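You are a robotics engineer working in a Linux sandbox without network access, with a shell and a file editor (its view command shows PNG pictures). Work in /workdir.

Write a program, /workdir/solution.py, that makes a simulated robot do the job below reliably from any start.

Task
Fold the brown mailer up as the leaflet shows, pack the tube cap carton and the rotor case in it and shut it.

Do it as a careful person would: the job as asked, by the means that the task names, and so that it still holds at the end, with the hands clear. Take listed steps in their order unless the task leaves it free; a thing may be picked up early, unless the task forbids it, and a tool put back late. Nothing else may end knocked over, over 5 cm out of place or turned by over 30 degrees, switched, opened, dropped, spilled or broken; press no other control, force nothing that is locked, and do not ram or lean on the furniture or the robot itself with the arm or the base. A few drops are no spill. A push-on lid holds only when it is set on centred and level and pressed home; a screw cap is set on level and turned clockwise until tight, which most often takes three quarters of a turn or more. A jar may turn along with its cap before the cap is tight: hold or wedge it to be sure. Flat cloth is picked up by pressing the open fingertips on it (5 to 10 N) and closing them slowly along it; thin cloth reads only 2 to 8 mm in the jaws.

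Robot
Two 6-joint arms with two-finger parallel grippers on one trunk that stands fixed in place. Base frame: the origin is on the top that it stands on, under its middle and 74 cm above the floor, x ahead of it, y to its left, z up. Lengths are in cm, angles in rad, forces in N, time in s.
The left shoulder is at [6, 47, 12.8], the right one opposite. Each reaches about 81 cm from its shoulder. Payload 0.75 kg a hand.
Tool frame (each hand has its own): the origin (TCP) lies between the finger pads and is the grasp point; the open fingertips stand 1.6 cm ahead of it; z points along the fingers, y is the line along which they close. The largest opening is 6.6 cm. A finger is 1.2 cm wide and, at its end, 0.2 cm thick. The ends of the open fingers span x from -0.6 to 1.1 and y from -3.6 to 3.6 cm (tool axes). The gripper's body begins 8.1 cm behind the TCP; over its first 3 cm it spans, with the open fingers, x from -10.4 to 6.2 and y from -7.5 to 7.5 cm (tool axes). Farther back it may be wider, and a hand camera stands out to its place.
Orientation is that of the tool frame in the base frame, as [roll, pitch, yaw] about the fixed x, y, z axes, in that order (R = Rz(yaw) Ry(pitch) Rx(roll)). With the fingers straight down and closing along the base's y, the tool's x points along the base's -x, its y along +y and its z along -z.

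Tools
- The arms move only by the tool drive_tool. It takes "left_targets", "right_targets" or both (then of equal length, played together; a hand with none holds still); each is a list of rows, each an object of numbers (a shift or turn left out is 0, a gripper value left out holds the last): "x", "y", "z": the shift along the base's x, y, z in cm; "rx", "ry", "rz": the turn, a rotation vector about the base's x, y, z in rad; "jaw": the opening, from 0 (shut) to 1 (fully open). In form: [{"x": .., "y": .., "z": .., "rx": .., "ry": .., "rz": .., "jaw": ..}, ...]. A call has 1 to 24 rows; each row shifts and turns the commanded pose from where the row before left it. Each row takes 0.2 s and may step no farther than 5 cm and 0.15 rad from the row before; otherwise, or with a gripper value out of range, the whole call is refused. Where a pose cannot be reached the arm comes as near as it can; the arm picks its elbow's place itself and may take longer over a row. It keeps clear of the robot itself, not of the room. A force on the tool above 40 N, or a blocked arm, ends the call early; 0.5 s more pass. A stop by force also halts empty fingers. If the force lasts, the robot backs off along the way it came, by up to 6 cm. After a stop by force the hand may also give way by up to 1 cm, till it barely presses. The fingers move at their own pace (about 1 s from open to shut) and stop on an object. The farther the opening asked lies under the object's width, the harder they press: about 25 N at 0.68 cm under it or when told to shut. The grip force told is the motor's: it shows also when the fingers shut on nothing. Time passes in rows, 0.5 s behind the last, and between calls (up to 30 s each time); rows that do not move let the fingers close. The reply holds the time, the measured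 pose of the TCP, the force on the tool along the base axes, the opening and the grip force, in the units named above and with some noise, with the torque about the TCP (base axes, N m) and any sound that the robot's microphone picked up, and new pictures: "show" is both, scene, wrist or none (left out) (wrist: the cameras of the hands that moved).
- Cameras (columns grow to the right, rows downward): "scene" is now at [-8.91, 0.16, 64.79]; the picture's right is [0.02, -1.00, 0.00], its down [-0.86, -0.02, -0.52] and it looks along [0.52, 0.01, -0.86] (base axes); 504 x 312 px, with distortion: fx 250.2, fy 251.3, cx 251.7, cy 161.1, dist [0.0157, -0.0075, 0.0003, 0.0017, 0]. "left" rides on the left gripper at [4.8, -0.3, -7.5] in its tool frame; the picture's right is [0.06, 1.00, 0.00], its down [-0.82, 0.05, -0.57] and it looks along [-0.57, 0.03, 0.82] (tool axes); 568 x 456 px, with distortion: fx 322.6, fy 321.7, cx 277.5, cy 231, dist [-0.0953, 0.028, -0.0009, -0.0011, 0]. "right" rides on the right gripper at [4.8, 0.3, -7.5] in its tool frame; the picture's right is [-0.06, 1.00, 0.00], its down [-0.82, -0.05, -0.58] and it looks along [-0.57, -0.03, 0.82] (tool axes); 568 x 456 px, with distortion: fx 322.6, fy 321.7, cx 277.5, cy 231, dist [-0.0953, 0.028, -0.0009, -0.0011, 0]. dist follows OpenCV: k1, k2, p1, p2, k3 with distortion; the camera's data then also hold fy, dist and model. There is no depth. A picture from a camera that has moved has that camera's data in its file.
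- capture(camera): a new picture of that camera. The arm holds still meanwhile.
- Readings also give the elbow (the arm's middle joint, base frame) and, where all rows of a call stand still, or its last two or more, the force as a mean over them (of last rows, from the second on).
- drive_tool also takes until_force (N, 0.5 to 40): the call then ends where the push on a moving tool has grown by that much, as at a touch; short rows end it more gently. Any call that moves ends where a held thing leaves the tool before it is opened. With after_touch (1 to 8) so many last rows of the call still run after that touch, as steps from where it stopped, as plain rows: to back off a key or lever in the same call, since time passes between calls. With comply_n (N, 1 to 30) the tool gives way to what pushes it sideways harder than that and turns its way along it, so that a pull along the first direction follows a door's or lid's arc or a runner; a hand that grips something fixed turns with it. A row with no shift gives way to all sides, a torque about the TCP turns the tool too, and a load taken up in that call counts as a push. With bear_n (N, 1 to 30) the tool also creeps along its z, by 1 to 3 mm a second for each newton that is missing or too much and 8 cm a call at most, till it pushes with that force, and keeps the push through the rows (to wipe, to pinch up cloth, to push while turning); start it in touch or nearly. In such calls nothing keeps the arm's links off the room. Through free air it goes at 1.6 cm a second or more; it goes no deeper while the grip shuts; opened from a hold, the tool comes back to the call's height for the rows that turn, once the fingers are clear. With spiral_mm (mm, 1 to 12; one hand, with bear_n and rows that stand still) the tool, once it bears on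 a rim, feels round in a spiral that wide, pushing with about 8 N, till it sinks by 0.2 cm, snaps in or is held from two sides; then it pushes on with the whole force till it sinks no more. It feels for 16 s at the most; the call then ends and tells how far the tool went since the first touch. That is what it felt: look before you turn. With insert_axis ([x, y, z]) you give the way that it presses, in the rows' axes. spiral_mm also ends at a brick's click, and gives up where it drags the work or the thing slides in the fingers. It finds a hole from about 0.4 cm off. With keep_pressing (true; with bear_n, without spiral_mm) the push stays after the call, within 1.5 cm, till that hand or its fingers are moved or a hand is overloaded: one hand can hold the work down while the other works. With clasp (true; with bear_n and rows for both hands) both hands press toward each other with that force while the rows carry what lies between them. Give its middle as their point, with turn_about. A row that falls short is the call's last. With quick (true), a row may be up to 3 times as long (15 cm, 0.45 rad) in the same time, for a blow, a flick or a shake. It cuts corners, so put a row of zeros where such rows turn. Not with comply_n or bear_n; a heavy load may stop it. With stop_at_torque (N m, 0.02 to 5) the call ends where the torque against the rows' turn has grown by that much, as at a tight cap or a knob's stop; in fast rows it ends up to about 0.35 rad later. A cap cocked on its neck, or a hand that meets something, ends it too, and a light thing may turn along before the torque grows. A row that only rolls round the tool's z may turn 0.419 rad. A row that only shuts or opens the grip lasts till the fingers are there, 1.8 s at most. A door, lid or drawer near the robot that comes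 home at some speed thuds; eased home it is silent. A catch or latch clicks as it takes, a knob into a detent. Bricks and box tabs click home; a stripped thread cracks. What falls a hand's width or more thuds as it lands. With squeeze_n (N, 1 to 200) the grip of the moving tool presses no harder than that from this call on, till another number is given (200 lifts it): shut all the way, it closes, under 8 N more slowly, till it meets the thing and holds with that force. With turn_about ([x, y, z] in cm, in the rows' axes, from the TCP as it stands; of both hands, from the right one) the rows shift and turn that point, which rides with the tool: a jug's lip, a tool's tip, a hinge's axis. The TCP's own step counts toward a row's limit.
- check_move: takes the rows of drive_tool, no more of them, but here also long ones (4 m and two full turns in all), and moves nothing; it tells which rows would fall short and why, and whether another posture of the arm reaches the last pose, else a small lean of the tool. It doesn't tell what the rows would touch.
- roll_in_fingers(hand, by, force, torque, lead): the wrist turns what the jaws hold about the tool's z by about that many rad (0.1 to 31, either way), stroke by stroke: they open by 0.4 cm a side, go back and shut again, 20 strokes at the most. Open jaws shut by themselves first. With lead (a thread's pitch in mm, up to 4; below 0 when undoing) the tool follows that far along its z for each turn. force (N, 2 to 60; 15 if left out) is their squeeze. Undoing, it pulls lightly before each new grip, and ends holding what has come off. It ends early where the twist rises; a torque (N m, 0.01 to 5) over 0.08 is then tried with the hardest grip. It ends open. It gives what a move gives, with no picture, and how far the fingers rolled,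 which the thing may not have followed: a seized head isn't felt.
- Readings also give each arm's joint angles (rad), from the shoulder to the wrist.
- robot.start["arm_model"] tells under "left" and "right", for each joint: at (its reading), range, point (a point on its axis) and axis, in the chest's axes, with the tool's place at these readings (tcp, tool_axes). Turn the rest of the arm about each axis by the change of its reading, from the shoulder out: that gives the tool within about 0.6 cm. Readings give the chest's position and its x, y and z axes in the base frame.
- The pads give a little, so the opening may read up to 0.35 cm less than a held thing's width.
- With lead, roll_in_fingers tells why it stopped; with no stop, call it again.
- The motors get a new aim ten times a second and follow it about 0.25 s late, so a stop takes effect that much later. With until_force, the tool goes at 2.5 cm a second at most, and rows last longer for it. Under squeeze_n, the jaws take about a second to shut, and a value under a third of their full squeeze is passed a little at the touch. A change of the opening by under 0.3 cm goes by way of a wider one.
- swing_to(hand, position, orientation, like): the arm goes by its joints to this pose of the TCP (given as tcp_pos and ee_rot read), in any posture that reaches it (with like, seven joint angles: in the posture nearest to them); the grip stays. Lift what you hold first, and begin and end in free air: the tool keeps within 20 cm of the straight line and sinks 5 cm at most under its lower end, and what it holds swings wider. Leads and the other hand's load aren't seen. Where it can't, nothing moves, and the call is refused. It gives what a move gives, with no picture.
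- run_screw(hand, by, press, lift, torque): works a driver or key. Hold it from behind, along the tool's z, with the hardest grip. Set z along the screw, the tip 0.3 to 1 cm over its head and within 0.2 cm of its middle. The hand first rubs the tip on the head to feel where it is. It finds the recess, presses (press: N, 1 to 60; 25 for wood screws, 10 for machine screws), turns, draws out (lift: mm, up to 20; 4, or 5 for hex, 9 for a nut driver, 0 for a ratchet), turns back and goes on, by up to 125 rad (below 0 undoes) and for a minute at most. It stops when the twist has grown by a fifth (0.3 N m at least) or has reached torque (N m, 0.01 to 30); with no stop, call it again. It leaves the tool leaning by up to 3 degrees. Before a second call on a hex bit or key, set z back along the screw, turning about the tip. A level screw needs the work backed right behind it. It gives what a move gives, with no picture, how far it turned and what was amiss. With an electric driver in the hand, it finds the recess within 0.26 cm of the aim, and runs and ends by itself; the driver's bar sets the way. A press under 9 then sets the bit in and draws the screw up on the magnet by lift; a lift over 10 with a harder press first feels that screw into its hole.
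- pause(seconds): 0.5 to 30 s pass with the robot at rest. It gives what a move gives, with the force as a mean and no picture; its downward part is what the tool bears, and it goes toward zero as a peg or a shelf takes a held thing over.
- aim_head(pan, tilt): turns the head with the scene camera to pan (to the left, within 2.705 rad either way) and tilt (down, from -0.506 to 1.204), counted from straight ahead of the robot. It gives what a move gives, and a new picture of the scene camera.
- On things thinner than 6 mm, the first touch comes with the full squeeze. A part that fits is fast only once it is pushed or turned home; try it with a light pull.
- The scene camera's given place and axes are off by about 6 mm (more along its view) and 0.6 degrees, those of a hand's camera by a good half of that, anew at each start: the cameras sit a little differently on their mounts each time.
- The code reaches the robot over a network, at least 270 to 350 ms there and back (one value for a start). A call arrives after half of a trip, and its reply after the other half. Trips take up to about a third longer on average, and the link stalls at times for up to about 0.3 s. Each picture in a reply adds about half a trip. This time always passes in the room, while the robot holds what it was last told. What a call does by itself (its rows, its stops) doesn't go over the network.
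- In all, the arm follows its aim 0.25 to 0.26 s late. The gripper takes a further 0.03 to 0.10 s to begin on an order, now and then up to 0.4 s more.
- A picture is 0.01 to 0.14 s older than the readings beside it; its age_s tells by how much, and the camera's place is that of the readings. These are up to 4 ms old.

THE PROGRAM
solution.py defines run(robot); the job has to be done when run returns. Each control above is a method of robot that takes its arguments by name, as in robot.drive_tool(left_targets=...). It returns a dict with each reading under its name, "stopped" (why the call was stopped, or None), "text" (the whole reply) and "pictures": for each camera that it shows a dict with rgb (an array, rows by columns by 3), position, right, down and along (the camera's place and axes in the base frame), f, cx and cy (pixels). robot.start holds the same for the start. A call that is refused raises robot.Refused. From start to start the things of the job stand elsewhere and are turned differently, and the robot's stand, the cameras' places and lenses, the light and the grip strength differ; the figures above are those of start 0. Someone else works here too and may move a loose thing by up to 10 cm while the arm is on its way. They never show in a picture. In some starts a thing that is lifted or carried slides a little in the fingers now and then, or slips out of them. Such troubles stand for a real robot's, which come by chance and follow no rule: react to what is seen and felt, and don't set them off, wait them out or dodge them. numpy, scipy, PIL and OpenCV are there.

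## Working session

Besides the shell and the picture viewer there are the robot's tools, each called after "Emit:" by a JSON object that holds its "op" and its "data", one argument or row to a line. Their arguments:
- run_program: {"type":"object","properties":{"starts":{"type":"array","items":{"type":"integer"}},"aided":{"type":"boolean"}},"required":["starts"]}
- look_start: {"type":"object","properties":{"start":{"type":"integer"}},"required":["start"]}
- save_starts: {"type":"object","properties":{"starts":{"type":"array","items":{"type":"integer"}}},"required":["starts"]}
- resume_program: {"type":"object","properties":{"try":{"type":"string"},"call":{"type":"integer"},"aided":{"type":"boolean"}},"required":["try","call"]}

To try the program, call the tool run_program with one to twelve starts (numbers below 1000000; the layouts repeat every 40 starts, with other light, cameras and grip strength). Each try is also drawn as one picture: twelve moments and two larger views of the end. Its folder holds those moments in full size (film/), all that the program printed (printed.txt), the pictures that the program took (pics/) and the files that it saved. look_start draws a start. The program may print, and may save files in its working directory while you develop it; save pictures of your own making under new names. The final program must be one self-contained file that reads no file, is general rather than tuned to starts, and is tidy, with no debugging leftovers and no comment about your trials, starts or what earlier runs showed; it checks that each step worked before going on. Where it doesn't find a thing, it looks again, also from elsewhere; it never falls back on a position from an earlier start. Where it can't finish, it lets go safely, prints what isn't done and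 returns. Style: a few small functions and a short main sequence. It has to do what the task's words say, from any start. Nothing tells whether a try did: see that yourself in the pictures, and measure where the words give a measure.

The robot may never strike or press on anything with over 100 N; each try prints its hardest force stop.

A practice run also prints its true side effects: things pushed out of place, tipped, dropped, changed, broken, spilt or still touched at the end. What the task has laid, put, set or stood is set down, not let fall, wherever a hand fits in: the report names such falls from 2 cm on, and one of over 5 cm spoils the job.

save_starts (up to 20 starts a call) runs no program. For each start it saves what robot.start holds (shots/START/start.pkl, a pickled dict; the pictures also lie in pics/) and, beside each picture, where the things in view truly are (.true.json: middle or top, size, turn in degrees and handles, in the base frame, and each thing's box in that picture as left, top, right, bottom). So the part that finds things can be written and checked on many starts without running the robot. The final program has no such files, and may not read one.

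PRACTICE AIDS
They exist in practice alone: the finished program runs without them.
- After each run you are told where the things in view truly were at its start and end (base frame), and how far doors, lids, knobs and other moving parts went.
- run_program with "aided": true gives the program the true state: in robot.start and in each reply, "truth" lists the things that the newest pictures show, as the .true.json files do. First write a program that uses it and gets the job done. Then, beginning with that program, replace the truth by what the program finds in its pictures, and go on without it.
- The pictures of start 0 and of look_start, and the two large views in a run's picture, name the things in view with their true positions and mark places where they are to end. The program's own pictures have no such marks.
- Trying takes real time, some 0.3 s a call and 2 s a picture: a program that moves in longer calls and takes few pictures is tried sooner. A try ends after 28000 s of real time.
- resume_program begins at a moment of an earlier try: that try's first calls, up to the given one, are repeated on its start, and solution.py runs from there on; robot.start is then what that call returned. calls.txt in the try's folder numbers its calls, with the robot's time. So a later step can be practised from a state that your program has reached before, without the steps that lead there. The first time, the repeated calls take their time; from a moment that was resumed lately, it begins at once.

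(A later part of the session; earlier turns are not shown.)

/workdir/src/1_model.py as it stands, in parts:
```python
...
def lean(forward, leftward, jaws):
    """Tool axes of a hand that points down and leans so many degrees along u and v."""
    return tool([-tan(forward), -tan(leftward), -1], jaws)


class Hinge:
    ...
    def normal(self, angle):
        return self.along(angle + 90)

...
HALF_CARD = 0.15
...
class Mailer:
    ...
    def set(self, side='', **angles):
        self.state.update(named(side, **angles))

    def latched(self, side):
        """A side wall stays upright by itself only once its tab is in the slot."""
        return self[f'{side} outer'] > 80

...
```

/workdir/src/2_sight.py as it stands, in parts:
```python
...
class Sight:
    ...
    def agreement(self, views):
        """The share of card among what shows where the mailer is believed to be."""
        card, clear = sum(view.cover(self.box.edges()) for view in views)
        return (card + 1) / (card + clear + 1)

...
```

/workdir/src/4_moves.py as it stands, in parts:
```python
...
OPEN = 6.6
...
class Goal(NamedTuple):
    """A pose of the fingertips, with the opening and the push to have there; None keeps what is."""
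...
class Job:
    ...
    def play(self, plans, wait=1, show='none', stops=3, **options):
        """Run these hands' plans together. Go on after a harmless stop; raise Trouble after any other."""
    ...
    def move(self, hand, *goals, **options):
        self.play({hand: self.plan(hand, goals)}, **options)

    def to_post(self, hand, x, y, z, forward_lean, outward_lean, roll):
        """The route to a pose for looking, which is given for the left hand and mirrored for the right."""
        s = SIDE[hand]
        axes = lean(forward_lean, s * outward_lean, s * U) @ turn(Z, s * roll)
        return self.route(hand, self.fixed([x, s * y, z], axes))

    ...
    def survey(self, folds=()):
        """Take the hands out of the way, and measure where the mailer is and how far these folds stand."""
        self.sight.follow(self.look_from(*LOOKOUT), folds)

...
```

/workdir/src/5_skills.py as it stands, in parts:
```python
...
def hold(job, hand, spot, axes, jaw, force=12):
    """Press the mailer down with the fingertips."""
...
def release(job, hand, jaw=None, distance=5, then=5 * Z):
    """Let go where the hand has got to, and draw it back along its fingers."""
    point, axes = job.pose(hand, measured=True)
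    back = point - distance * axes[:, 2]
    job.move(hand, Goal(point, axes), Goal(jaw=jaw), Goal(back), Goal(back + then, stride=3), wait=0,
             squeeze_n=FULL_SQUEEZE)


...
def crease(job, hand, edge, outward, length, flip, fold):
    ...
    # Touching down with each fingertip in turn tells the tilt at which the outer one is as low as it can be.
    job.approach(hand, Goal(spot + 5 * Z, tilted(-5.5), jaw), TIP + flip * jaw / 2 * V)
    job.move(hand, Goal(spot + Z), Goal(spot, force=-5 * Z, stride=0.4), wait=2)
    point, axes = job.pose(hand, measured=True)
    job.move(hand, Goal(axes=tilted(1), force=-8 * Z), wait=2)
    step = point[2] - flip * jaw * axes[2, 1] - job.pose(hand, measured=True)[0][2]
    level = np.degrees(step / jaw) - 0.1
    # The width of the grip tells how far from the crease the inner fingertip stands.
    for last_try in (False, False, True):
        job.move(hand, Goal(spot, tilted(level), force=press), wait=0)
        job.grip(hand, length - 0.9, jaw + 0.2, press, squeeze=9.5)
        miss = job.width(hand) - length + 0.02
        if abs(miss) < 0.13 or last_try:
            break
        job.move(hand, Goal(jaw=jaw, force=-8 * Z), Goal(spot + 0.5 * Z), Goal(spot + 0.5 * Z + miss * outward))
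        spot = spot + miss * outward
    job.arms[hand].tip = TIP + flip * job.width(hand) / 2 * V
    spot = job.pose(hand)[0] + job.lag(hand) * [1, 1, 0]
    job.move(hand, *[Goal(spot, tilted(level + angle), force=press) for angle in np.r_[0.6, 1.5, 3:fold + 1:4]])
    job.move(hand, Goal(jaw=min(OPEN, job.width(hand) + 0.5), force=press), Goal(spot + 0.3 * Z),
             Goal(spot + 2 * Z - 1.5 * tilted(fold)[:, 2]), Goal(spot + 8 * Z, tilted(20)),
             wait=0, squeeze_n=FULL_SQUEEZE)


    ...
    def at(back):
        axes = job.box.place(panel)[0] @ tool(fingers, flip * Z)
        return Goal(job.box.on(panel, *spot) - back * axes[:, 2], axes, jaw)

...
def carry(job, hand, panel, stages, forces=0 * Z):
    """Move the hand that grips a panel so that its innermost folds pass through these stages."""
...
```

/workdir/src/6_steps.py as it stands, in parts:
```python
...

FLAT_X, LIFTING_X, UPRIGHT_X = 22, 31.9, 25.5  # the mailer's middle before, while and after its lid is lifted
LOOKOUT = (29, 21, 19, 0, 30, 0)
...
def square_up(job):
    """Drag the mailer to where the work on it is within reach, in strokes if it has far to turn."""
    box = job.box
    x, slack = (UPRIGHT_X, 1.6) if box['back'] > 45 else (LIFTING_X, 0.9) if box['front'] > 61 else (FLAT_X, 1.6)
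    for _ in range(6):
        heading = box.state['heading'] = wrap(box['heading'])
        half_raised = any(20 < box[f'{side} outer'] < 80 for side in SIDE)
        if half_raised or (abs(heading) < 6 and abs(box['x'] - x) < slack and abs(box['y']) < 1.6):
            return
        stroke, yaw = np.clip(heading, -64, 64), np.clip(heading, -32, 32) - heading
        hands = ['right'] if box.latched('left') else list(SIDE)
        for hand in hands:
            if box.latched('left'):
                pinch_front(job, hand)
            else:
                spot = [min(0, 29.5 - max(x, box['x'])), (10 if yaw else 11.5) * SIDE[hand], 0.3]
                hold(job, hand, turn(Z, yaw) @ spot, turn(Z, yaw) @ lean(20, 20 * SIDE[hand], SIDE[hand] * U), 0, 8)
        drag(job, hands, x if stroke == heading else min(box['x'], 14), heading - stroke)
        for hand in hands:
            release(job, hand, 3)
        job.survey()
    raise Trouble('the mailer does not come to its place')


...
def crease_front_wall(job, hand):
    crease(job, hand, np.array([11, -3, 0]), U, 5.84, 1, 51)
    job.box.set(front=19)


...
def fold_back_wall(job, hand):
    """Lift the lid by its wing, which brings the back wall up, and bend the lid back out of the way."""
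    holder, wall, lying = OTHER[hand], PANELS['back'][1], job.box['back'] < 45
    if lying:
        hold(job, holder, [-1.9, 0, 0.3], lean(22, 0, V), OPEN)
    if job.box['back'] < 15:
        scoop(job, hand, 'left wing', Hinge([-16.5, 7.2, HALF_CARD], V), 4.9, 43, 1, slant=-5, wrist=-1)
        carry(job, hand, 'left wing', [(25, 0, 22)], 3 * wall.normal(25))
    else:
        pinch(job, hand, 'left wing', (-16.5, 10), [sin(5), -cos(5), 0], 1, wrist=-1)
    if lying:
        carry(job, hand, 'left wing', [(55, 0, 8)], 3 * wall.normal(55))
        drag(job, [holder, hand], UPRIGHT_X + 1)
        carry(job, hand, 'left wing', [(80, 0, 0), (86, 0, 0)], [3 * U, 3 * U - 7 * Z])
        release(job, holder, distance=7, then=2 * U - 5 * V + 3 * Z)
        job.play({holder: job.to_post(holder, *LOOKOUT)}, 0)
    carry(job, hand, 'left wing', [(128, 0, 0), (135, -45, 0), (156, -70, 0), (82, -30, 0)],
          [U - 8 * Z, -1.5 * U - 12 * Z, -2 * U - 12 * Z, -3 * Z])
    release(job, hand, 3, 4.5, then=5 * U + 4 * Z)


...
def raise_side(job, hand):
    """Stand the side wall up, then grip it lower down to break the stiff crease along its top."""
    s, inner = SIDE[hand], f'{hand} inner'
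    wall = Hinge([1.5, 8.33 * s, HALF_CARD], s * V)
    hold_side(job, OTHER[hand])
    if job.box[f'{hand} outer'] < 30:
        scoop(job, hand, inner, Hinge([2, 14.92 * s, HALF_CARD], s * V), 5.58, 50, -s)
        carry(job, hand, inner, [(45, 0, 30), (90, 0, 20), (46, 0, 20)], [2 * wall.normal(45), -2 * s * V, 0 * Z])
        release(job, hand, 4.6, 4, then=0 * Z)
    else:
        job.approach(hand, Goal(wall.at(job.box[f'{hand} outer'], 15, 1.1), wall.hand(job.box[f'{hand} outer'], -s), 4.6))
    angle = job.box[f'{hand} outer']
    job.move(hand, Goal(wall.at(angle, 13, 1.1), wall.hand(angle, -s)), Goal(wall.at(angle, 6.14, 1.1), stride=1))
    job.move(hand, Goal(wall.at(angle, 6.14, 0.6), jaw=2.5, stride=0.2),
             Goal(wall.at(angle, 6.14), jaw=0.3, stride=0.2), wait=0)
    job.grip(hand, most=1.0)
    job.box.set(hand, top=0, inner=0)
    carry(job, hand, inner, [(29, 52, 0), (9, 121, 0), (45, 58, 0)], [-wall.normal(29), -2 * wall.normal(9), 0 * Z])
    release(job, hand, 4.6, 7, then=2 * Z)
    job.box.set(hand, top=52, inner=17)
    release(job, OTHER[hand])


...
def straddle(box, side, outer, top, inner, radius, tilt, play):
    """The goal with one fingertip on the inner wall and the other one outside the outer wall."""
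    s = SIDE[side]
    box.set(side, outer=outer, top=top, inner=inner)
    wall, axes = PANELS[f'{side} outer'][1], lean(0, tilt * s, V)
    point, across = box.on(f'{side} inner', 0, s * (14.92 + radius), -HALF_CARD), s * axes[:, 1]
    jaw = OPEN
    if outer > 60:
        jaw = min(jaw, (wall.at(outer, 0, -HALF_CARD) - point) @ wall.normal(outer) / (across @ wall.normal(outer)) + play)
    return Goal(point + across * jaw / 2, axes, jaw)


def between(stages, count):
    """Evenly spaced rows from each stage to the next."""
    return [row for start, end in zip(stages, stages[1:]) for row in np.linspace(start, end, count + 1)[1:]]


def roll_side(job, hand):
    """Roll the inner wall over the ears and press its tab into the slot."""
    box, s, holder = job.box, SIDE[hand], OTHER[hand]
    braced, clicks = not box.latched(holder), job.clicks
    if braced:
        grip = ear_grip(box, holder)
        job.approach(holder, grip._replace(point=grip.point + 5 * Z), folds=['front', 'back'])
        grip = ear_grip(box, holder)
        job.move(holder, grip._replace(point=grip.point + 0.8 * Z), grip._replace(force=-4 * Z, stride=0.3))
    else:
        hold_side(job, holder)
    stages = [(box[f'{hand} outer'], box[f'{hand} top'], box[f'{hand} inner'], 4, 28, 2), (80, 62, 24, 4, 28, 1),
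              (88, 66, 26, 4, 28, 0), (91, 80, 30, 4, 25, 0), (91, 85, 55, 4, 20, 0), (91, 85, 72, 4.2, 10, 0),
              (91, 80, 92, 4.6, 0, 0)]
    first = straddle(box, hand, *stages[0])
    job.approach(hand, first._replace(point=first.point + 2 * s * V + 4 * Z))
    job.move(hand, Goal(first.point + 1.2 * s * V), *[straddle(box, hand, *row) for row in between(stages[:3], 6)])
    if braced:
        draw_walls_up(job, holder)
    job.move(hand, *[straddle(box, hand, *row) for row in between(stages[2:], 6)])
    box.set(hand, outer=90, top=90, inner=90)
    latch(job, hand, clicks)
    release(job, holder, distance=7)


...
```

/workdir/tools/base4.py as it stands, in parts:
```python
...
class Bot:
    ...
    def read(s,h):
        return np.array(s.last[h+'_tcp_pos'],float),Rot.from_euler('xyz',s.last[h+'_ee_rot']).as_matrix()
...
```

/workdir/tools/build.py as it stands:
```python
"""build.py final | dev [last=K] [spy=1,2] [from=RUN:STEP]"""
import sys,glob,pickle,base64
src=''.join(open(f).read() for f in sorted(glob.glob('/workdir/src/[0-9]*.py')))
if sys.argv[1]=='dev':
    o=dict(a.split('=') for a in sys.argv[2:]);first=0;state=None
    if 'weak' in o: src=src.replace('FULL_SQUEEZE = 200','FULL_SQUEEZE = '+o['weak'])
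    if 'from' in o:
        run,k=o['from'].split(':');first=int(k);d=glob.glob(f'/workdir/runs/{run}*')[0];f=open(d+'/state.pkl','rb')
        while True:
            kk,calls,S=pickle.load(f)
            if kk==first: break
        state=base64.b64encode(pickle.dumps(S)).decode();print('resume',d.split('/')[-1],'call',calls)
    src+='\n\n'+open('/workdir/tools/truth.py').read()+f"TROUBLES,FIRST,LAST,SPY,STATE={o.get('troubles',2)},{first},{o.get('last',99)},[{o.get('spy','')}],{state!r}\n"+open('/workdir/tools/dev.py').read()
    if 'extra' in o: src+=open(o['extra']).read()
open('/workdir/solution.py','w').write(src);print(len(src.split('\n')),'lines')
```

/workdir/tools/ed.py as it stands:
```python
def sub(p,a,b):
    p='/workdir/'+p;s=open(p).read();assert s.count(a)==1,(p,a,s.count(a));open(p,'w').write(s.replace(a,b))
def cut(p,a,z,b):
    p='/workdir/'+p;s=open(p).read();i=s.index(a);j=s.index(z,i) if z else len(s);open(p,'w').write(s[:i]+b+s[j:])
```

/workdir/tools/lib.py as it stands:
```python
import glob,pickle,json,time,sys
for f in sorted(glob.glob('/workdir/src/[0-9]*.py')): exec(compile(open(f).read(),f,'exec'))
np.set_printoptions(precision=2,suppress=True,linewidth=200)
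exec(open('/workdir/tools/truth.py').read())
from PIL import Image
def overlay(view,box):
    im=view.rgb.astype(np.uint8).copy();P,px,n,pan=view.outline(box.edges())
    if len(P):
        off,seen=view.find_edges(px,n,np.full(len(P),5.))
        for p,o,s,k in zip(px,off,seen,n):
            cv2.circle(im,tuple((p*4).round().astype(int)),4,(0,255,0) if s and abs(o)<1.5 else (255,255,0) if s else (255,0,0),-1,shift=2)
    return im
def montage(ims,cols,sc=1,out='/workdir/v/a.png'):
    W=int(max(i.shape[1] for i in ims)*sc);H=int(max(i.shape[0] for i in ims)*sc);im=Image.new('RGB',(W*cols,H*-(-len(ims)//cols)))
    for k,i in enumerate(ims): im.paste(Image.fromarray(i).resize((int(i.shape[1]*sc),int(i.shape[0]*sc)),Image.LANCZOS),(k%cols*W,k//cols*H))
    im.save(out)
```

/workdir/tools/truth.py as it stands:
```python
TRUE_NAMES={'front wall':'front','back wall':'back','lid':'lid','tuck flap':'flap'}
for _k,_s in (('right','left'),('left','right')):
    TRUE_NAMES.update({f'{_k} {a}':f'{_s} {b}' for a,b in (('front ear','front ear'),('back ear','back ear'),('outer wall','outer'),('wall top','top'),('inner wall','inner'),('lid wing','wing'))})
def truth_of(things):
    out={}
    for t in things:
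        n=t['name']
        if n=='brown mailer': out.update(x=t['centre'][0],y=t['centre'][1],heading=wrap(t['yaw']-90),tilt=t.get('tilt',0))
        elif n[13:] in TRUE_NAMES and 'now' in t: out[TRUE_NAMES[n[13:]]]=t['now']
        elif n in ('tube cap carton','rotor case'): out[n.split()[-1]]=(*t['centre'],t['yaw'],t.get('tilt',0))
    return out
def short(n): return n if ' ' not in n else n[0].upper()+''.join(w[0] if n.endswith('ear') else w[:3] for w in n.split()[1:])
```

View /workdir/v/a.png

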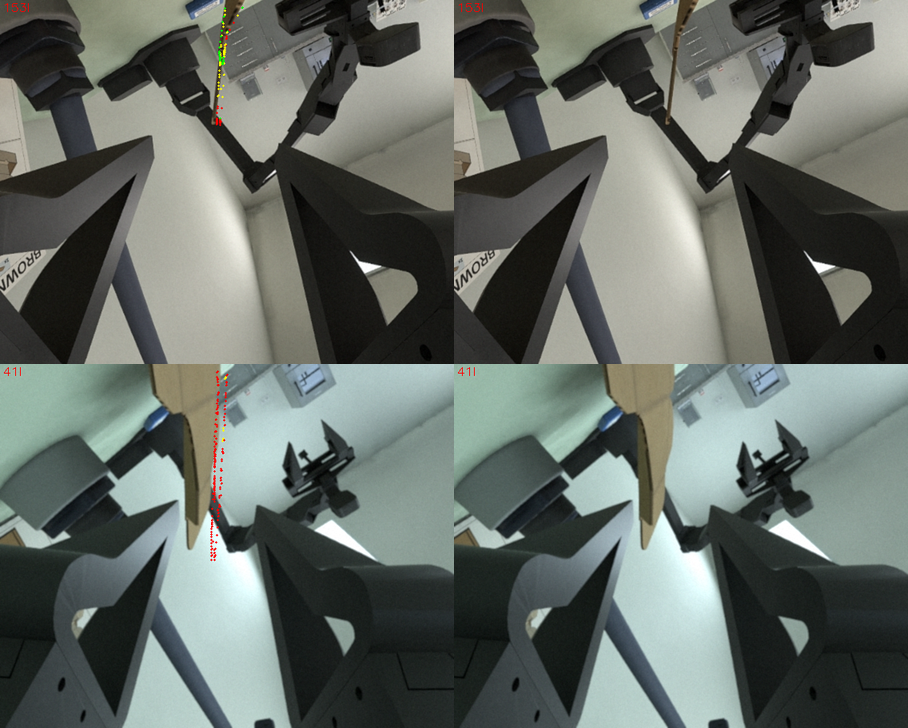

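```bash
cd /workdir; cat > /tmp/e1.py <<'EOF'
exec(open('tools/ed.py').read())
sub('src/2_sight.py',"return (card + 1) / (card + clear + 1)","return (card + 15) / (card + clear + 15)")
sub('src/6_steps.py',"            release(job, hand, 3)\n        job.survey()","            release(job, hand, 3 * box.latched('left'))\n        job.survey()")
sub('src/6_steps.py',"np.array([11, -3, 0]), U, 5.84, 1, 51)","np.array([11.14, -3, 0]), U, 5.75, 1, 51)")
sub('src/5_skills.py',"""    for last_try in (False, False, True):""","""    for tries_left in (3, 2, 1, 0):""")
sub('src/5_skills.py',"""        if abs(miss) < 0.13 or last_try:
            break
        job.move(hand, Goal(jaw=jaw, force=-8 * Z), Goal(spot + 0.5 * Z), Goal(spot + 0.5 * Z + miss * outward))
        spot = spot + miss * outward
""","""        if abs(miss) < 0.13 or not tries_left:
            break
        above, spot = spot + 0.5 * Z, spot + 0.7 * miss * outward
        job.move(hand, Goal(jaw=jaw, force=-8 * Z), Goal(above), Goal(spot + 0.5 * Z))
""")
sub('src/6_steps.py',"""        job.play({holder: job.to_post(holder, *LOOKOUT)}, 0)
    carry(job, hand, 'left wing', [(128, 0, 0), (135, -45, 0), (156, -70, 0), (82, -30, 0)],
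          [U - 8 * Z, -1.5 * U - 12 * Z, -2 * U - 12 * Z, -3 * Z])
    release(job, hand, 3, 4.5, then=5 * U + 4 * Z)
""","""    hold(job, holder, [1, -16, 0.3], lean(0, -38, -U), OPEN)
    carry(job, hand, 'left wing', [(128, 0, 0), (135, -45, 0), (156, -70, 0), (82, -30, 0)],
          [U - 8 * Z, -2 * U - 12 * Z, -2.5 * U - 11 * Z, -3 * Z])
    release(job, hand, 3, 4.5, then=5 * U + 4 * Z)
    release(job, holder)
""")
sub('src/6_steps.py',"job.box.set(hand, top=52, inner=17)","job.box.set(hand, outer=37, top=52, inner=16)")
sub('src/6_steps.py',"""    jaw = OPEN
    if outer > 60:
        jaw = min(jaw, (wall.at(outer, 0, -HALF_CARD) - point) @ wall.normal(outer) / (across @ wall.normal(outer)) + play)
""","""    jaw = min(OPEN, (wall.at(outer, 0, -HALF_CARD) - point) @ wall.normal(outer) / (across @ wall.normal(outer)) + play)
""")
sub('src/6_steps.py',"""box[f'{hand} inner'], 4, 28, 2), (80, 62, 24, 4, 28, 1),
              (88, 66, 26, 4, 28, 0), (91, 80, 30, 4, 25, 0), (91, 85, 55, 4, 20, 0), (91, 85, 72, 4.2, 10, 0),
              (91, 80, 92, 4.6, 0, 0)]""","""box[f'{hand} inner'], 3.5, 55, 2.2), (55, 66, 20, 3.5, 55, 2.2),
              (63, 66, 22, 3.6, 47, 0.4), (88, 66, 26, 4, 28, 0), (91, 80, 30, 4, 25, 0), (91, 85, 55, 4, 20, 0),
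              (91, 85, 72, 4.2, 10, 0), (91, 80, 92, 4.6, 0, 0)]""")
sub('src/6_steps.py',"between(stages[:3], 6)","between(stages[:4], 6)")
sub('src/6_steps.py',"between(stages[2:], 6)","between(stages[3:], 6)")
EOF
python3 /tmp/e1.py; python3 tools/dry.py 37 2>&1 | cut -c1-200
```

```text
layout 37
== crease_inner_wall left 41s 12
== crease_inner_wall right 86s 31
== crease_front_wall right 111s 41
== fold_front_wall right 134s 51
== crease_wing left 163s 62
== fold_back_wall left 210s 81
239  carry:131<fold_back_wall:85 r {B:lid: 1.0}
242  release:22<fold_back_wall:86 r {B:lid: 1.0}
252  carry:131<fold_back_wall:88 l {B:Linn: 0.3}
== fold_ears left 271s 104
281  carry:131<fold_ears:101 l {B:lid: 0.5}
== fold_ears right 339s 126
349  carry:131<fold_ears:101 r {B:lid: 0.5}
== raise_side left 407s 148
437  carry:131<raise_side:123 l {B:Linn: 0.8}
== roll_side left 455s 167
479  latch:196<roll_side:181 l {hand: 0.2}
479  latch:196<roll_side:181 r {hand: 0.2}
481  release:22<latch:200<roll_side:181 l {hand: 0.3}
== raise_side right 490s 178
521  carry:131<raise_side:123 r {B:front: 0.3, B:back: 0.8, B:lid: 0.7, B:Rwin: 0.9, B:Rinn: 0.8}
== roll_side right 539s 197
== fold_flap left 571s 207
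== fold_wing left 606s 223
630  fold_wing:231 l {B:Lwin: 1.0}
== fold_wing right 648s 242
651  pinch:114<pinch_front:147<hold_front:151 l {B:Lwin: 0.7}
652  pinch:115<pinch_front:147<hold_front:151 l {B:Lwin: 0.7}
654  carry:131<hold_front:152<fold_wing:224 l {B:Lwin: 0.7}
662  carry:131<fold_wing:227 l {B:Lwin: 0.7}
673  fold_wing:231 r {B:Rwin: 1.0}
681  release:22<fold_wing:234 l {B:Lwin: 0.7}
683  release:22<fold_wing:235 l {B:Lwin: 0.7}
== pack carton 691s 261
== pack case 721s 274
== shut_lid right 750s 287
The mailer is folded, packed and shut.
791s 298 calls
```

```bash
cd /workdir; python3 - <<'EOF'
exec(open('tools/ed.py').read())
sub('src/6_steps.py',"hold(job, holder, [1, -16, 0.3], lean(0, -38, -U), OPEN)","hold(job, holder, [1.3, -13.3, 0.3], lean(0, -42, -U), 5)")
EOF
for o in 0,0,0 0.9,1.5,5 -0.9,-1.5,-5 0.9,-1.5,5 -0.9,1.5,-5; do python3 tools/dry.py 37 $o 2>&1 | awk '/^== fold_back/{p=1} /^== fold_ears/{p=0} /^== roll_side/{p=1} /^== raise/{p=0} /^== fold_flap/{p=0} p' | cut -c1-200; done; python3 tools/dry.py 37 -v | awk '/^== fold_back/{p=1} /^== fold_ears/{p=0} p' | head -0; cat src/7_packing.py
```

```text
== fold_back_wall left 160s 58
188  carry:131<fold_back_wall:85 r {B:lid: 1.0}
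191  release:22<fold_back_wall:86 r {B:lid: 1.0}
202  carry:131<fold_back_wall:88 l {B:Linn: 0.3}
== roll_side left 405s 143
429  latch:196<roll_side:181 l {hand: 0.2}
429  latch:196<roll_side:181 r {hand: 0.2}
431  release:22<latch:200<roll_side:181 l {hand: 0.3}
== roll_side right 489s 173
== fold_back_wall left 161s 58
fold_back_wall (left): the right hand cannot reach.
fold_back_wall (left): the right hand cannot reach.
fold_back_wall (left): the right hand cannot reach.
fold_back_wall (left): the right hand cannot reach.
Stopped: fold_back_wall (left) failed four times. Not done: fold_back_wall (left), fold_ears (left), fold_ears (right), raise_side (left), roll_side (left), raise_side (right), roll_side (right), fold
188s 72 calls
== fold_back_wall left 160s 58
187  carry:131<fold_back_wall:85 r {B:lid: 1.0}
190  release:22<fold_back_wall:86 r {B:lid: 1.0}
201  carry:131<fold_back_wall:88 l {B:Linn: 0.3}
== roll_side left 405s 143
428  latch:196<roll_side:181 l {hand: 0.2}
428  latch:196<roll_side:181 r {hand: 0.2}
430  release:22<latch:200<roll_side:181 l {hand: 0.3}
== roll_side right 489s 173
== fold_back_wall left 160s 58
170  approach:166<scoop:99<fold_back_wall:78 l {q5: 0.5}
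188  carry:131<fold_back_wall:85 r {B:lid: 1.0}
190  release:22<fold_back_wall:86 r {B:lid: 1.0}
201  carry:131<fold_back_wall:88 l {B:Linn: 0.3}
== roll_side left 405s 143
429  latch:196<roll_side:181 l {hand: 0.2}
429  latch:196<roll_side:181 r {hand: 0.2}
431  release:22<latch:200<roll_side:181 l {hand: 0.3}
== roll_side right 490s 173
== fold_back_wall left 160s 58
187  carry:131<fold_back_wall:85 r {B:lid: 1.0}
190  release:22<fold_back_wall:86 r {B:lid: 1.0}
201  carry:131<fold_back_wall:88 l {B:Linn: 0.3}
== roll_side left 405s 143
428  latch:196<roll_side:181 l {hand: 0.2}
428  latch:196<roll_side:181 r {hand: 0.2}
431  release:22<latch:200<roll_side:181 l {hand: 0.3}
== roll_side right 489s 173


# ---------------------------------------------------------------- picking and packing

SEARCH_POSES = [LOOKOUT, (22, 32, 27, 0, -10, 0), (26, 22, 24, 0, 10, 100), (14, 20, 26, 0, -10, 180)]
COLUMNS, BERTHS = np.array([[0, 0], shoulder('left')[:2], shoulder('right')[:2]]), np.array([10, 13.5, 13.5])
HAND_CORNERS = np.array([[0, 7.5, -11], [0, -7.5, -11], [6.2, 0, -10], [-10.4, 0, -13]])
ITEM_SQUEEZE = 15


def find_items(job, *names):
    """These items' poses (x, y, z of the foot, heading), looked for from one place after another."""
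    best = dict.fromkeys(names, (0, None))
    for pose in SEARCH_POSES:
        for view in job.look_from(*pose):
            best = {name: max(best[name], spot_item(view, name), key=lambda found: found[0]) for name in names}
        if all(score > 0.65 for score, _ in best.values()):
            break
    for name, (score, _) in best.items():
        if score < 0.45:
            raise Trouble(f'the {name} was not found')
    return [place for _, place in best.values()]


def item_grip(place, rise=0.):
    """The fingertips' point and axes, in the base frame, for holding an item at this pose."""
    return place[:3] + (0.65 + rise) * Z, turn(Z, place[3]) @ lean(15, 0, V)


def room(hand, place):
    """How much room the robot's own columns leave the hand at this grip; negative where it cannot get there."""
    point, axes = item_grip(place)
    if any(inverse(hand, point + rise * Z - axes @ TIP, axes, 1) is None for rise in (0, 9)):
        return -np.inf
    return np.min(norm((point + HAND_CORNERS @ axes.T)[:, None, :2] - COLUMNS, axis=2) - BERTHS)


def pull_clear(job, hand, place):
    """Slide an item away from the nearest column with the fingertips on its top."""
    pull = 6 * np.r_[unit(min(place[:2] - COLUMNS, key=norm)), 0, 0]
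    place = max((np.r_[place[:3], heading] for heading in range(-180, 180, 15)),
                key=lambda pose: min(room(hand, pose), room(hand, pose + pull)))
    top, end = (job.fixed(*item_grip(pose, 1.15), jaw=1.5) for pose in (place, place + pull))
    job.play({hand: job.route(hand, top._replace(point=top.point + 8 * Z))}, 0)
    job.move(hand, Goal(top.point + Z), Goal(top.point, force=-4 * Z, stride=0.3),
             Goal(end.point, force=-4 * Z, stride=0.8))
    release(job, hand)


def pick(job, name, place):
    """Lift the item by its long sides. Returns the hand and the pose at which the item lay."""
    hand = 'left' if place[1] > 0 else 'right'
    for _ in range(3):
        headings = sorted(wrap(place[3] + np.array([0, 180])), key=abs)
        place = max((np.r_[place[:3], heading] for heading in headings), key=lambda grip: min(room(hand, grip), 0))
        if room(hand, place) >= 0:
            break
        pull_clear(job, hand, place)
        place, = find_items(job, name)
    job.play({hand: job.route(hand, job.fixed(*item_grip(place, 9)))}, 2, 'wrist')
    score, place = spot_item(job.sight.views(job.reply)[0], name, place)
    if score < 0.45:
        raise Trouble(f'the {name} is not where it was')
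    grip = job.fixed(*item_grip(place))
    job.move(hand, grip._replace(point=grip.point + 3.5 * Z), grip._replace(stride=0.8), wait=0)
    job.grip(hand, SIZES[name][1] - 0.6, SIZES[name][1] + 0.4, squeeze=ITEM_SQUEEZE)
    job.move(hand, Goal(grip.point + 3 * Z, stride=0.8), wait=0)
    return hand, place


def put(job, hand, name, place, over=3):
    """Lower the held item onto this pose from `over` cm above it, and let go once it stands."""
    grip = job.fixed(*item_grip(place), jaw=0)
    job.move(hand, grip._replace(point=grip.point + over * Z), Goal(grip.point + Z, stride=1.2),
             Goal(grip.point, force=-3 * Z, stride=0.3))
    if job.width(hand) < SIZES[name][1] - 0.8:
        raise Trouble(f'the {name} slipped out of the {hand} hand')
    if job.lag(hand)[2] > 0.9:
        job.move(hand, Goal(grip.point + over * Z))
        return False
    job.move(hand, Goal(job.pose(hand, measured=True)[0]), Goal(jaw=job.width(hand) + 0.8), wait=2)
    job.move(hand, Goal(grip.point + 3 * Z, stride=1), Goal(grip.point + 11 * Z), wait=2, show='wrist',
             squeeze_n=FULL_SQUEEZE)
    return True


def carry_low(job, hand, place):
    job.play({hand: job.route(hand, job.fixed(*item_grip(place, 3), jaw=0))}, 0)


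def swept(box):
    """Points (x, y) that the blank's edge passes on its way to the station and beyond it."""
    start = np.array([box['x'], box['y'], wrap(box['heading'])])
    turned = [[min(start[0], 14), 0, np.clip(start[2], -64, 64)]] if abs(start[2]) > 64 else []
    ghost, points = Mailer(), [[LIFTING_X - 16.5, 21, 0]]
    for x, y, heading in between([start, *turned, [FLAT_X, 0, 0], [LIFTING_X, 0, 0]], 8):
        ghost.set(x=x, y=y, heading=heading)
        points += [edge[0][::3] for edge in ghost.edges()]
    return np.vstack(points)[:, :2]


def make_room(job):
    """Set aside the items that lie where the blank or the hands have to pass."""
    places, way = find_items(job, *SIZES), swept(job.box)
    for i, name in enumerate(SIZES):
        place, other = places[i], places[1 - i]
        if norm(way - place[:2], axis=1).min() < 6.5:
            spots = grid(np.arange(0., 27), np.sign(place[1]) * np.arange(20., 39))
            gaps = [norm(spots[:, None] - points, axis=2).min(1) - least
                    for points, least in ((way, 8.5), (COLUMNS, 21.5), (other[None, :2], 11))]
            best = np.argmax(np.min(gaps, axis=0).clip(max=0) - 0.02 * norm(spots - place[:2], axis=1))
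            hand, _ = pick(job, name, place)
            places[i] = np.r_[spots[best], 0, 0]
            carry_low(job, hand, places[i])
            put(job, hand, name, places[i])
            job.survey()


def pack(job, name):
    """Lay the item lengthwise on the mailer's floor, beside the other one."""
    box = job.box
    hand, origin = pick(job, name, *find_items(job, name))
    side = -sum(job.packed.values()) or SIDE[hand]
    inside = np.r_[box.to_base([-0.3, side * (5.6 - 0.63 * SIZES[name][1]), 0.3]), box['heading']]
    beside = np.r_[box.to_base([1, 16 * SIDE[hand], 0]), box['heading']]
    job.move(hand, Goal(job.pose(hand)[0] + max(0, 10 - origin[0]) * U), wait=0)
    carry_low(job, hand, beside)
    job.move(hand, Goal(box.from_base(beside[:3]) + 8.3 * Z), wait=0)
    if not put(job, hand, name, inside, over=7.4):
        job.move(hand, Goal(box.from_base(beside[:3]) + 8.3 * Z), wait=0)
        carry_low(job, hand, origin)
        put(job, hand, name, origin)
        raise Trouble(f'the {name} did not go down into the mailer')
    if spot_item(job.sight.views(job.reply)[0], name, inside)[0] < 0.3:
        raise Trouble(f'the {name} is not seen in the mailer')
    job.packed[name] = side
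```

```bash
cd /workdir; python3 - <<'EOF'
exec(open('tools/ed.py').read())
sub('src/6_steps.py',"(abs(heading) < 6 and abs(box['x'] - x) < slack and abs(box['y']) < 1.6)","max(abs(heading) / 4, abs(box['x'] - x), abs(box['y'])) < slack")
sub('src/6_steps.py',"(UPRIGHT_X, 1.6) if box['back'] > 45 else (LIFTING_X, 0.9) if box['front'] > 61 else (FLAT_X, 1.6)","(UPRIGHT_X, 1.5) if box['back'] > 45 else (LIFTING_X, 1) if box['front'] > 61 else (FLAT_X, 1.5)")
sub('src/6_steps.py',"22, 31.9, 25.5","22, 31.8, 25.5")
EOF
for o in 1,1,4 1,1,-4 -1,1,4 1,-1,4 -1,-1,-4; do python3 tools/dry.py 37 $o -f 2>&1 | awk '/^== crease_wing/{p=1} /^== fold_ears/{p=0} p' | cut -c1-100 | grep -v "^==" | head -3; done; python3 tools/build.py dev troubles=3 spy=5,9,11,17
```

```text
171  approach:166<scoop:99<fold_back_wall:78 l {q5: 0.8}
171  approach:166<scoop:99<fold_back_wall:78 l {q5: 0.5}
170  approach:166<scoop:99<fold_back_wall:78 l {q5: 0.7}
1488 lines
```

Emit:
{"op": "run_program", "data": {
  "starts": [0,1,2,4,5,6,7,9,15,36],
  "aided": true
}}

```text
start 0: the program ran to its end; ended at 868 s after 297 calls; force stops 0; side effects: mailer front is still touched; picture: runs/069_start0/film.png
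truly, at the start (base frame, cm): brown mailer middle [15.8, 2.7, 0.2], turned 126.0 degrees; tube cap carton middle [18.4, 31.3, 0.9], turned 28.0 degrees; brown mailer inside top [15.5, 2.5, 0.3], turned 126.0 degrees; rotor case middle [13.3, -26.3, 0.9], turned -7.0 degrees; brown mailer left inner wall middle [26.2, -11.6, 0.2], turned to -0.0 degrees (shut 90.0, open 0.0); brown mailer left front ear middle [28.2, -0.9, 0.2], turned to -0.0 degrees (shut 90.0, open 0.0); brown mailer left wall top middle [24.4, -9.1, 0.2], turned to -0.0 degrees (shut 90.0, open 0.0); brown mailer left outer wall middle [22.4, -6.4, 0.2], turned to -0.0 degrees (shut 90.0, open 0.0); brown mailer left back ear middle [15.4, -10.2, 0.2], turned to 0.0 degrees (shut 90.0, open 0.0); brown mailer front wall middle [22.3, 7.5, 0.2], turned to 0.0 degrees (shut 90.0, open 0.0); brown mailer back wall middle [9.2, -2.0, 0.2], turned to -0.0 degrees (shut 90.0, open 0.0); brown mailer right front ear middle [16.2, 15.7, 0.2], turned to -0.0 degrees (shut 90.0, open 0.0); brown mailer left lid wing middle [8.3, -14.3, 0.2], turned to 0.0 degrees (shut 90.0, open 0.0); brown mailer lid middle [2.8, -6.7, 0.2], turned to -0.0 degrees (shut 90.0, open 0.0); brown mailer right outer wall middle [9.1, 11.9, 0.2], turned to -0.0 degrees (shut 90.0, open 0.0); brown mailer right wall top middle [7.2, 14.5, 0.2], turned to -0.0 degrees (shut 90.0, open 0.0)
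truly, at the end (base frame, cm): brown mailer middle [26.0, -0.3, 0.2], turned 91.0 degrees; tube cap carton middle [18.4, 31.3, 0.9], turned 28.0 degrees; brown mailer inside top [25.6, -0.3, 0.3], turned 91.0 degrees; rotor case middle [13.3, -26.3, 0.9], turned -7.0 degrees; brown mailer front wall middle [31.1, -0.2, 3.1], turned to 89.9 degrees (shut 90.0, open 0.0); brown mailer left inner wall middle [26.1, -7.9, 3.3], turned to 98.2 degrees (shut 90.0, open 0.0); brown mailer left wall top middle [26.1, -8.3, 6.1], turned to 81.0 degrees (shut 90.0, open 0.0); brown mailer left outer wall middle [26.1, -8.6, 3.1], turned to 89.6 degrees (shut 90.0, open 0.0); brown mailer back wall middle [20.6, -0.4, 3.1], turned to 84.6 degrees (shut 90.0, open 0.0); brown mailer right front ear middle [28.8, 7.8, 3.0], turned to 89.4 degrees (shut 90.0, open 0.0); brown mailer right inner wall middle [25.9, 7.3, 3.2], turned to 86.7 degrees (shut 90.0, open 0.0); brown mailer right lid wing middle [17.7, 8.9, 10.4], turned to 8.7 degrees (shut 90.0, open 0.0); brown mailer right wall top middle [25.9, 7.7, 6.0], turned to 92.6 degrees (shut 90.0, open 0.0); brown mailer right outer wall middle [25.9, 8.1, 3.1], turned to 89.5 degrees (shut 90.0, open 0.0); brown mailer right back ear middle [22.7, 7.7, 3.2], turned to 89.4 degrees (shut 90.0, open 0.0); brown mailer lid middle [17.6, -0.4, 10.2], turned to -27.6 degrees (shut 90.0, open 0.0)
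truly, parts that move: brown mailer left inner wall turns from 90 (shut) to 0 (open) degrees: -0 at the start, -0 to 109.9 on the way, 98.2 at the end; brown mailer left front ear turns from 90 (shut) to 0 (open) degrees: -0 at the start, -0.7 to 146.3 on the way, 89.4 at the end; brown mailer left wall top turns from 90 (shut) to 0 (open) degrees: -0 at the start, -1.5 to 99.1 on the way, 81 at the end; brown mailer left outer wall turns from 90 (shut) to 0 (open) degrees: -0 at the start, -1.4 to 90.4 on the way, 89.6 at the end; brown mailer left back ear turns from 90 (shut) to 0 (open) degrees: 0 at the start, -4.3 to 140.8 on the way, 89.4 at the end; brown mailer front wall turns from 90 (shut) to 0 (open) degrees: 0 at the start, 0 to 125.6 on the way, 89.9 at the end; brown mailer back wall turns from 90 (shut) to 0 (open) degrees: -0 at the start, -0.1 to 91.3 on the way, 84.6 at the end; brown mailer right front ear turns from 90 (shut) to 0 (open) degrees: -0 at the start, -1.1 to 145.2 on the way, 89.4 at the end

start 1: the program ran to its end; ended at 1028 s after 359 calls; force stops 0; side effects: none; picture: runs/069_start1/film.png
truly, at the start (base frame, cm): brown mailer middle [18.4, 4.6, 0.2], turned 88.0 degrees; tube cap carton middle [19.8, 34.9, 0.9], turned -60.0 degrees; brown mailer inside top [18.0, 4.6, 0.3], turned 88.0 degrees; rotor case middle [26.2, -25.6, 0.9], turned -13.0 degrees; brown mailer left front ear middle [26.0, -5.9, 0.2], turned to -0.0 degrees (shut 90.0, open 0.0); brown mailer front wall middle [26.5, 4.3, 0.2], turned to 0.0 degrees (shut 90.0, open 0.0); brown mailer right front ear middle [26.7, 14.6, 0.2], turned to -0.0 degrees (shut 90.0, open 0.0); brown mailer left outer wall middle [18.0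, -6.7, 0.2], turned to -0.0 degrees (shut 90.0, open 0.0); brown mailer left wall top middle [17.9, -10.0, 0.2], turned to -0.0 degrees (shut 90.0, open 0.0); brown mailer left inner wall middle [17.8, -13.1, 0.2], turned to -0.0 degrees (shut 90.0, open 0.0); brown mailer right inner wall middle [19.1, 22.4, 0.2], turned to -0.0 degrees (shut 90.0, open 0.0); brown mailer right wall top middle [18.9, 19.2, 0.2], turned to -0.0 degrees (shut 90.0, open 0.0); brown mailer right outer wall middle [18.8, 15.9, 0.2], turned to -0.0 degrees (shut 90.0, open 0.0); brown mailer left back ear middle [10.1, -5.3, 0.2], turned to 0.0 degrees (shut 90.0, open 0.0); brown mailer right back ear middle [10.8, 15.1, 0.2], turned to 0.0 degrees (shut 90.0, open 0.0); brown mailer back wall middle [10.3, 4.9, 0.2], turned to -0.0 degrees (shut 90.0, open 0.0)
truly, at the end (base frame, cm): brown mailer left wall top middle [25.8, -8.7, 6.1], turned to 80.6 degrees (shut 90.0, open 0.0); brown mailer right wall top middle [26.5, 7.3, 6.1], turned to 87.5 degrees (shut 90.0, open 0.0); brown mailer left outer wall middle [25.7, -9.1, 3.1], turned to 89.6 degrees (shut 90.0, open 0.0); brown mailer left lid wing middle [25.7, -7.9, 3.8], turned to 90.7 degrees (shut 90.0, open 0.0); brown mailer left inner wall middle [25.8, -8.3, 3.3], turned to 98.6 degrees (shut 90.0, open 0.0); brown mailer right outer wall middle [26.5, 7.6, 3.1], turned to 89.5 degrees (shut 90.0, open 0.0); brown mailer right lid wing middle [26.4, 6.5, 3.8], turned to 89.8 degrees (shut 90.0, open 0.0); brown mailer right inner wall middle [26.5, 6.9, 3.2], turned to 91.8 degrees (shut 90.0, open 0.0); brown mailer lid middle [26.1, -0.7, 5.9], turned to 90.3 degrees (shut 90.0, open 0.0); brown mailer tuck flap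 middle [31.0, -0.9, 3.2], turned to 89.3 degrees (shut 90.0, open 0.0); brown mailer front wall middle [31.3, -0.9, 3.1], turned to 89.1 degrees (shut 90.0, open 0.0); brown mailer back wall middle [21.0, -0.5, 3.1], turned to 91.3 degrees (shut 90.0, open 0.0)
truly, parts that move: brown mailer left front ear turns from 90 (shut) to 0 (open) degrees: -0 at the start, -0.9 to 144.7 on the way, 89.4 at the end; brown mailer front wall turns from 90 (shut) to 0 (open) degrees: 0 at the start, 0 to 124.4 on the way, 89.1 at the end; brown mailer right front ear turns from 90 (shut) to 0 (open) degrees: -0 at the start, -0.6 to 145.4 on the way, 89.5 at the end; brown mailer left outer wall turns from 90 (shut) to 0 (open) degrees: -0 at the start, -5.8 to 90.4 on the way, 89.6 at the end; brown mailer left wall top turns from 90 (shut) to 0 (open) degrees: -0 at the start, -1 to 93.5 on the way, 80.6 at the end; brown mailer left inner wall turns from 90 (shut) to 0 (open) degrees: -0 at the start, -0 to 110.2 on the way, 98.6 at the end; brown mailer right inner wall turns from 90 (shut) to 0 (open) degrees: -0 at the start, -0 to 110.8 on the way, 91.8 at the end; brown mailer right wall top turns from 90 (shut) to 0 (open) degrees: -0 at the start, -2.2 to 98.2 on the way, 87.5 at the end

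start 2: the program ran to its end; ended at 994 s after 336 calls; force stops 0; side effects: mailer front is still touched; picture: runs/069_start2/film.png
truly, at the start (base frame, cm): brown mailer middle [22.2, -1.8, 0.2], turned 88.0 degrees; tube cap carton middle [18.8, 25.7, 0.9], turned 65.0 degrees; brown mailer inside top [21.8, -1.8, 0.3], turned 88.0 degrees; rotor case middle [32.5, -26.9, 0.9], turned -149.0 degrees; brown mailer left front ear middle [29.8, -12.3, 0.2], turned to -0.0 degrees (shut 90.0, open 0.0); brown mailer front wall middle [30.3, -2.1, 0.2], turned to 0.0 degrees (shut 90.0, open 0.0); brown mailer left outer wall middle [21.8, -13.1, 0.2], turned to -0.0 degrees (shut 90.0, open 0.0); brown mailer left wall top middle [21.6, -16.4, 0.2], turned to -0.0 degrees (shut 90.0, open 0.0); brown mailer right front ear middle [30.6, 8.1, 0.2], turned to -0.0 degrees (shut 90.0, open 0.0); brown mailer left inner wall middle [21.5, -19.6, 0.2], turned to -0.0 degrees (shut 90.0, open 0.0); brown mailer right inner wall middle [22.9, 16.0, 0.2], turned to -0.0 degrees (shut 90.0, open 0.0); brown mailer right wall top middle [22.8, 12.8, 0.2], turned to -0.0 degrees (shut 90.0, open 0.0); brown mailer right outer wall middle [22.7, 9.5, 0.2], turned to -0.0 degrees (shut 90.0, open 0.0); brown mailer left back ear middle [13.9, -11.7, 0.2], turned to 0.0 degrees (shut 90.0, open 0.0); brown mailer back wall middle [14.1, -1.5, 0.2], turned to -0.0 degrees (shut 90.0, open 0.0); brown mailer right back ear middle [14.7, 8.8, 0.2], turned to 0.0 degrees (shut 90.0, open 0.0)
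truly, at the end (base frame, cm): brown mailer middle [26.1, -0.8, 0.2], turned 93.0 degrees; tube cap carton middle [19.3, 29.4, 0.9], turned 1.0 degrees; brown mailer inside top [25.7, -0.8, 0.3], turned 93.0 degrees; rotor case middle [26.4, -31.1, 0.9], turned 179.0 degrees; brown mailer front wall middle [31.2, -0.5, 3.1], turned to 90.6 degrees (shut 90.0, open 0.0); brown mailer right wall top middle [25.6, 7.2, 6.1], turned to 81.2 degrees (shut 90.0, open 0.0); brown mailer right inner wall middle [25.6, 6.8, 3.3], turned to 98.0 degrees (shut 90.0, open 0.0); brown mailer right outer wall middle [25.6, 7.5, 3.1], turned to 89.6 degrees (shut 90.0, open 0.0); brown mailer right back ear middle [22.3, 7.0, 3.2], turned to 89.4 degrees (shut 90.0, open 0.0); brown mailer back wall middle [20.5, -1.1, 3.1], turned to 82.5 degrees (shut 90.0, open 0.0); brown mailer left front ear middle [29.4, -8.6, 2.9], turned to 89.4 degrees (shut 90.0, open 0.0); brown mailer left inner wall middle [26.5, -8.4, 3.3], turned to 98.5 degrees (shut 90.0, open 0.0); brown mailer left wall top middle [26.5, -8.8, 6.1], turned to 80.7 degrees (shut 90.0, open 0.0); brown mailer left outer wall middle [26.5, -9.1, 3.1], turned to 89.6 degrees (shut 90.0, open 0.0); brown mailer right lid wing middle [17.9, 5.9, 11.1], turned to 92.2 degrees (shut 90.0, open 0.0); brown mailer left back ear middle [23.2, -9.0, 3.2], turned to 89.4 degrees (shut 90.0, open 0.0)
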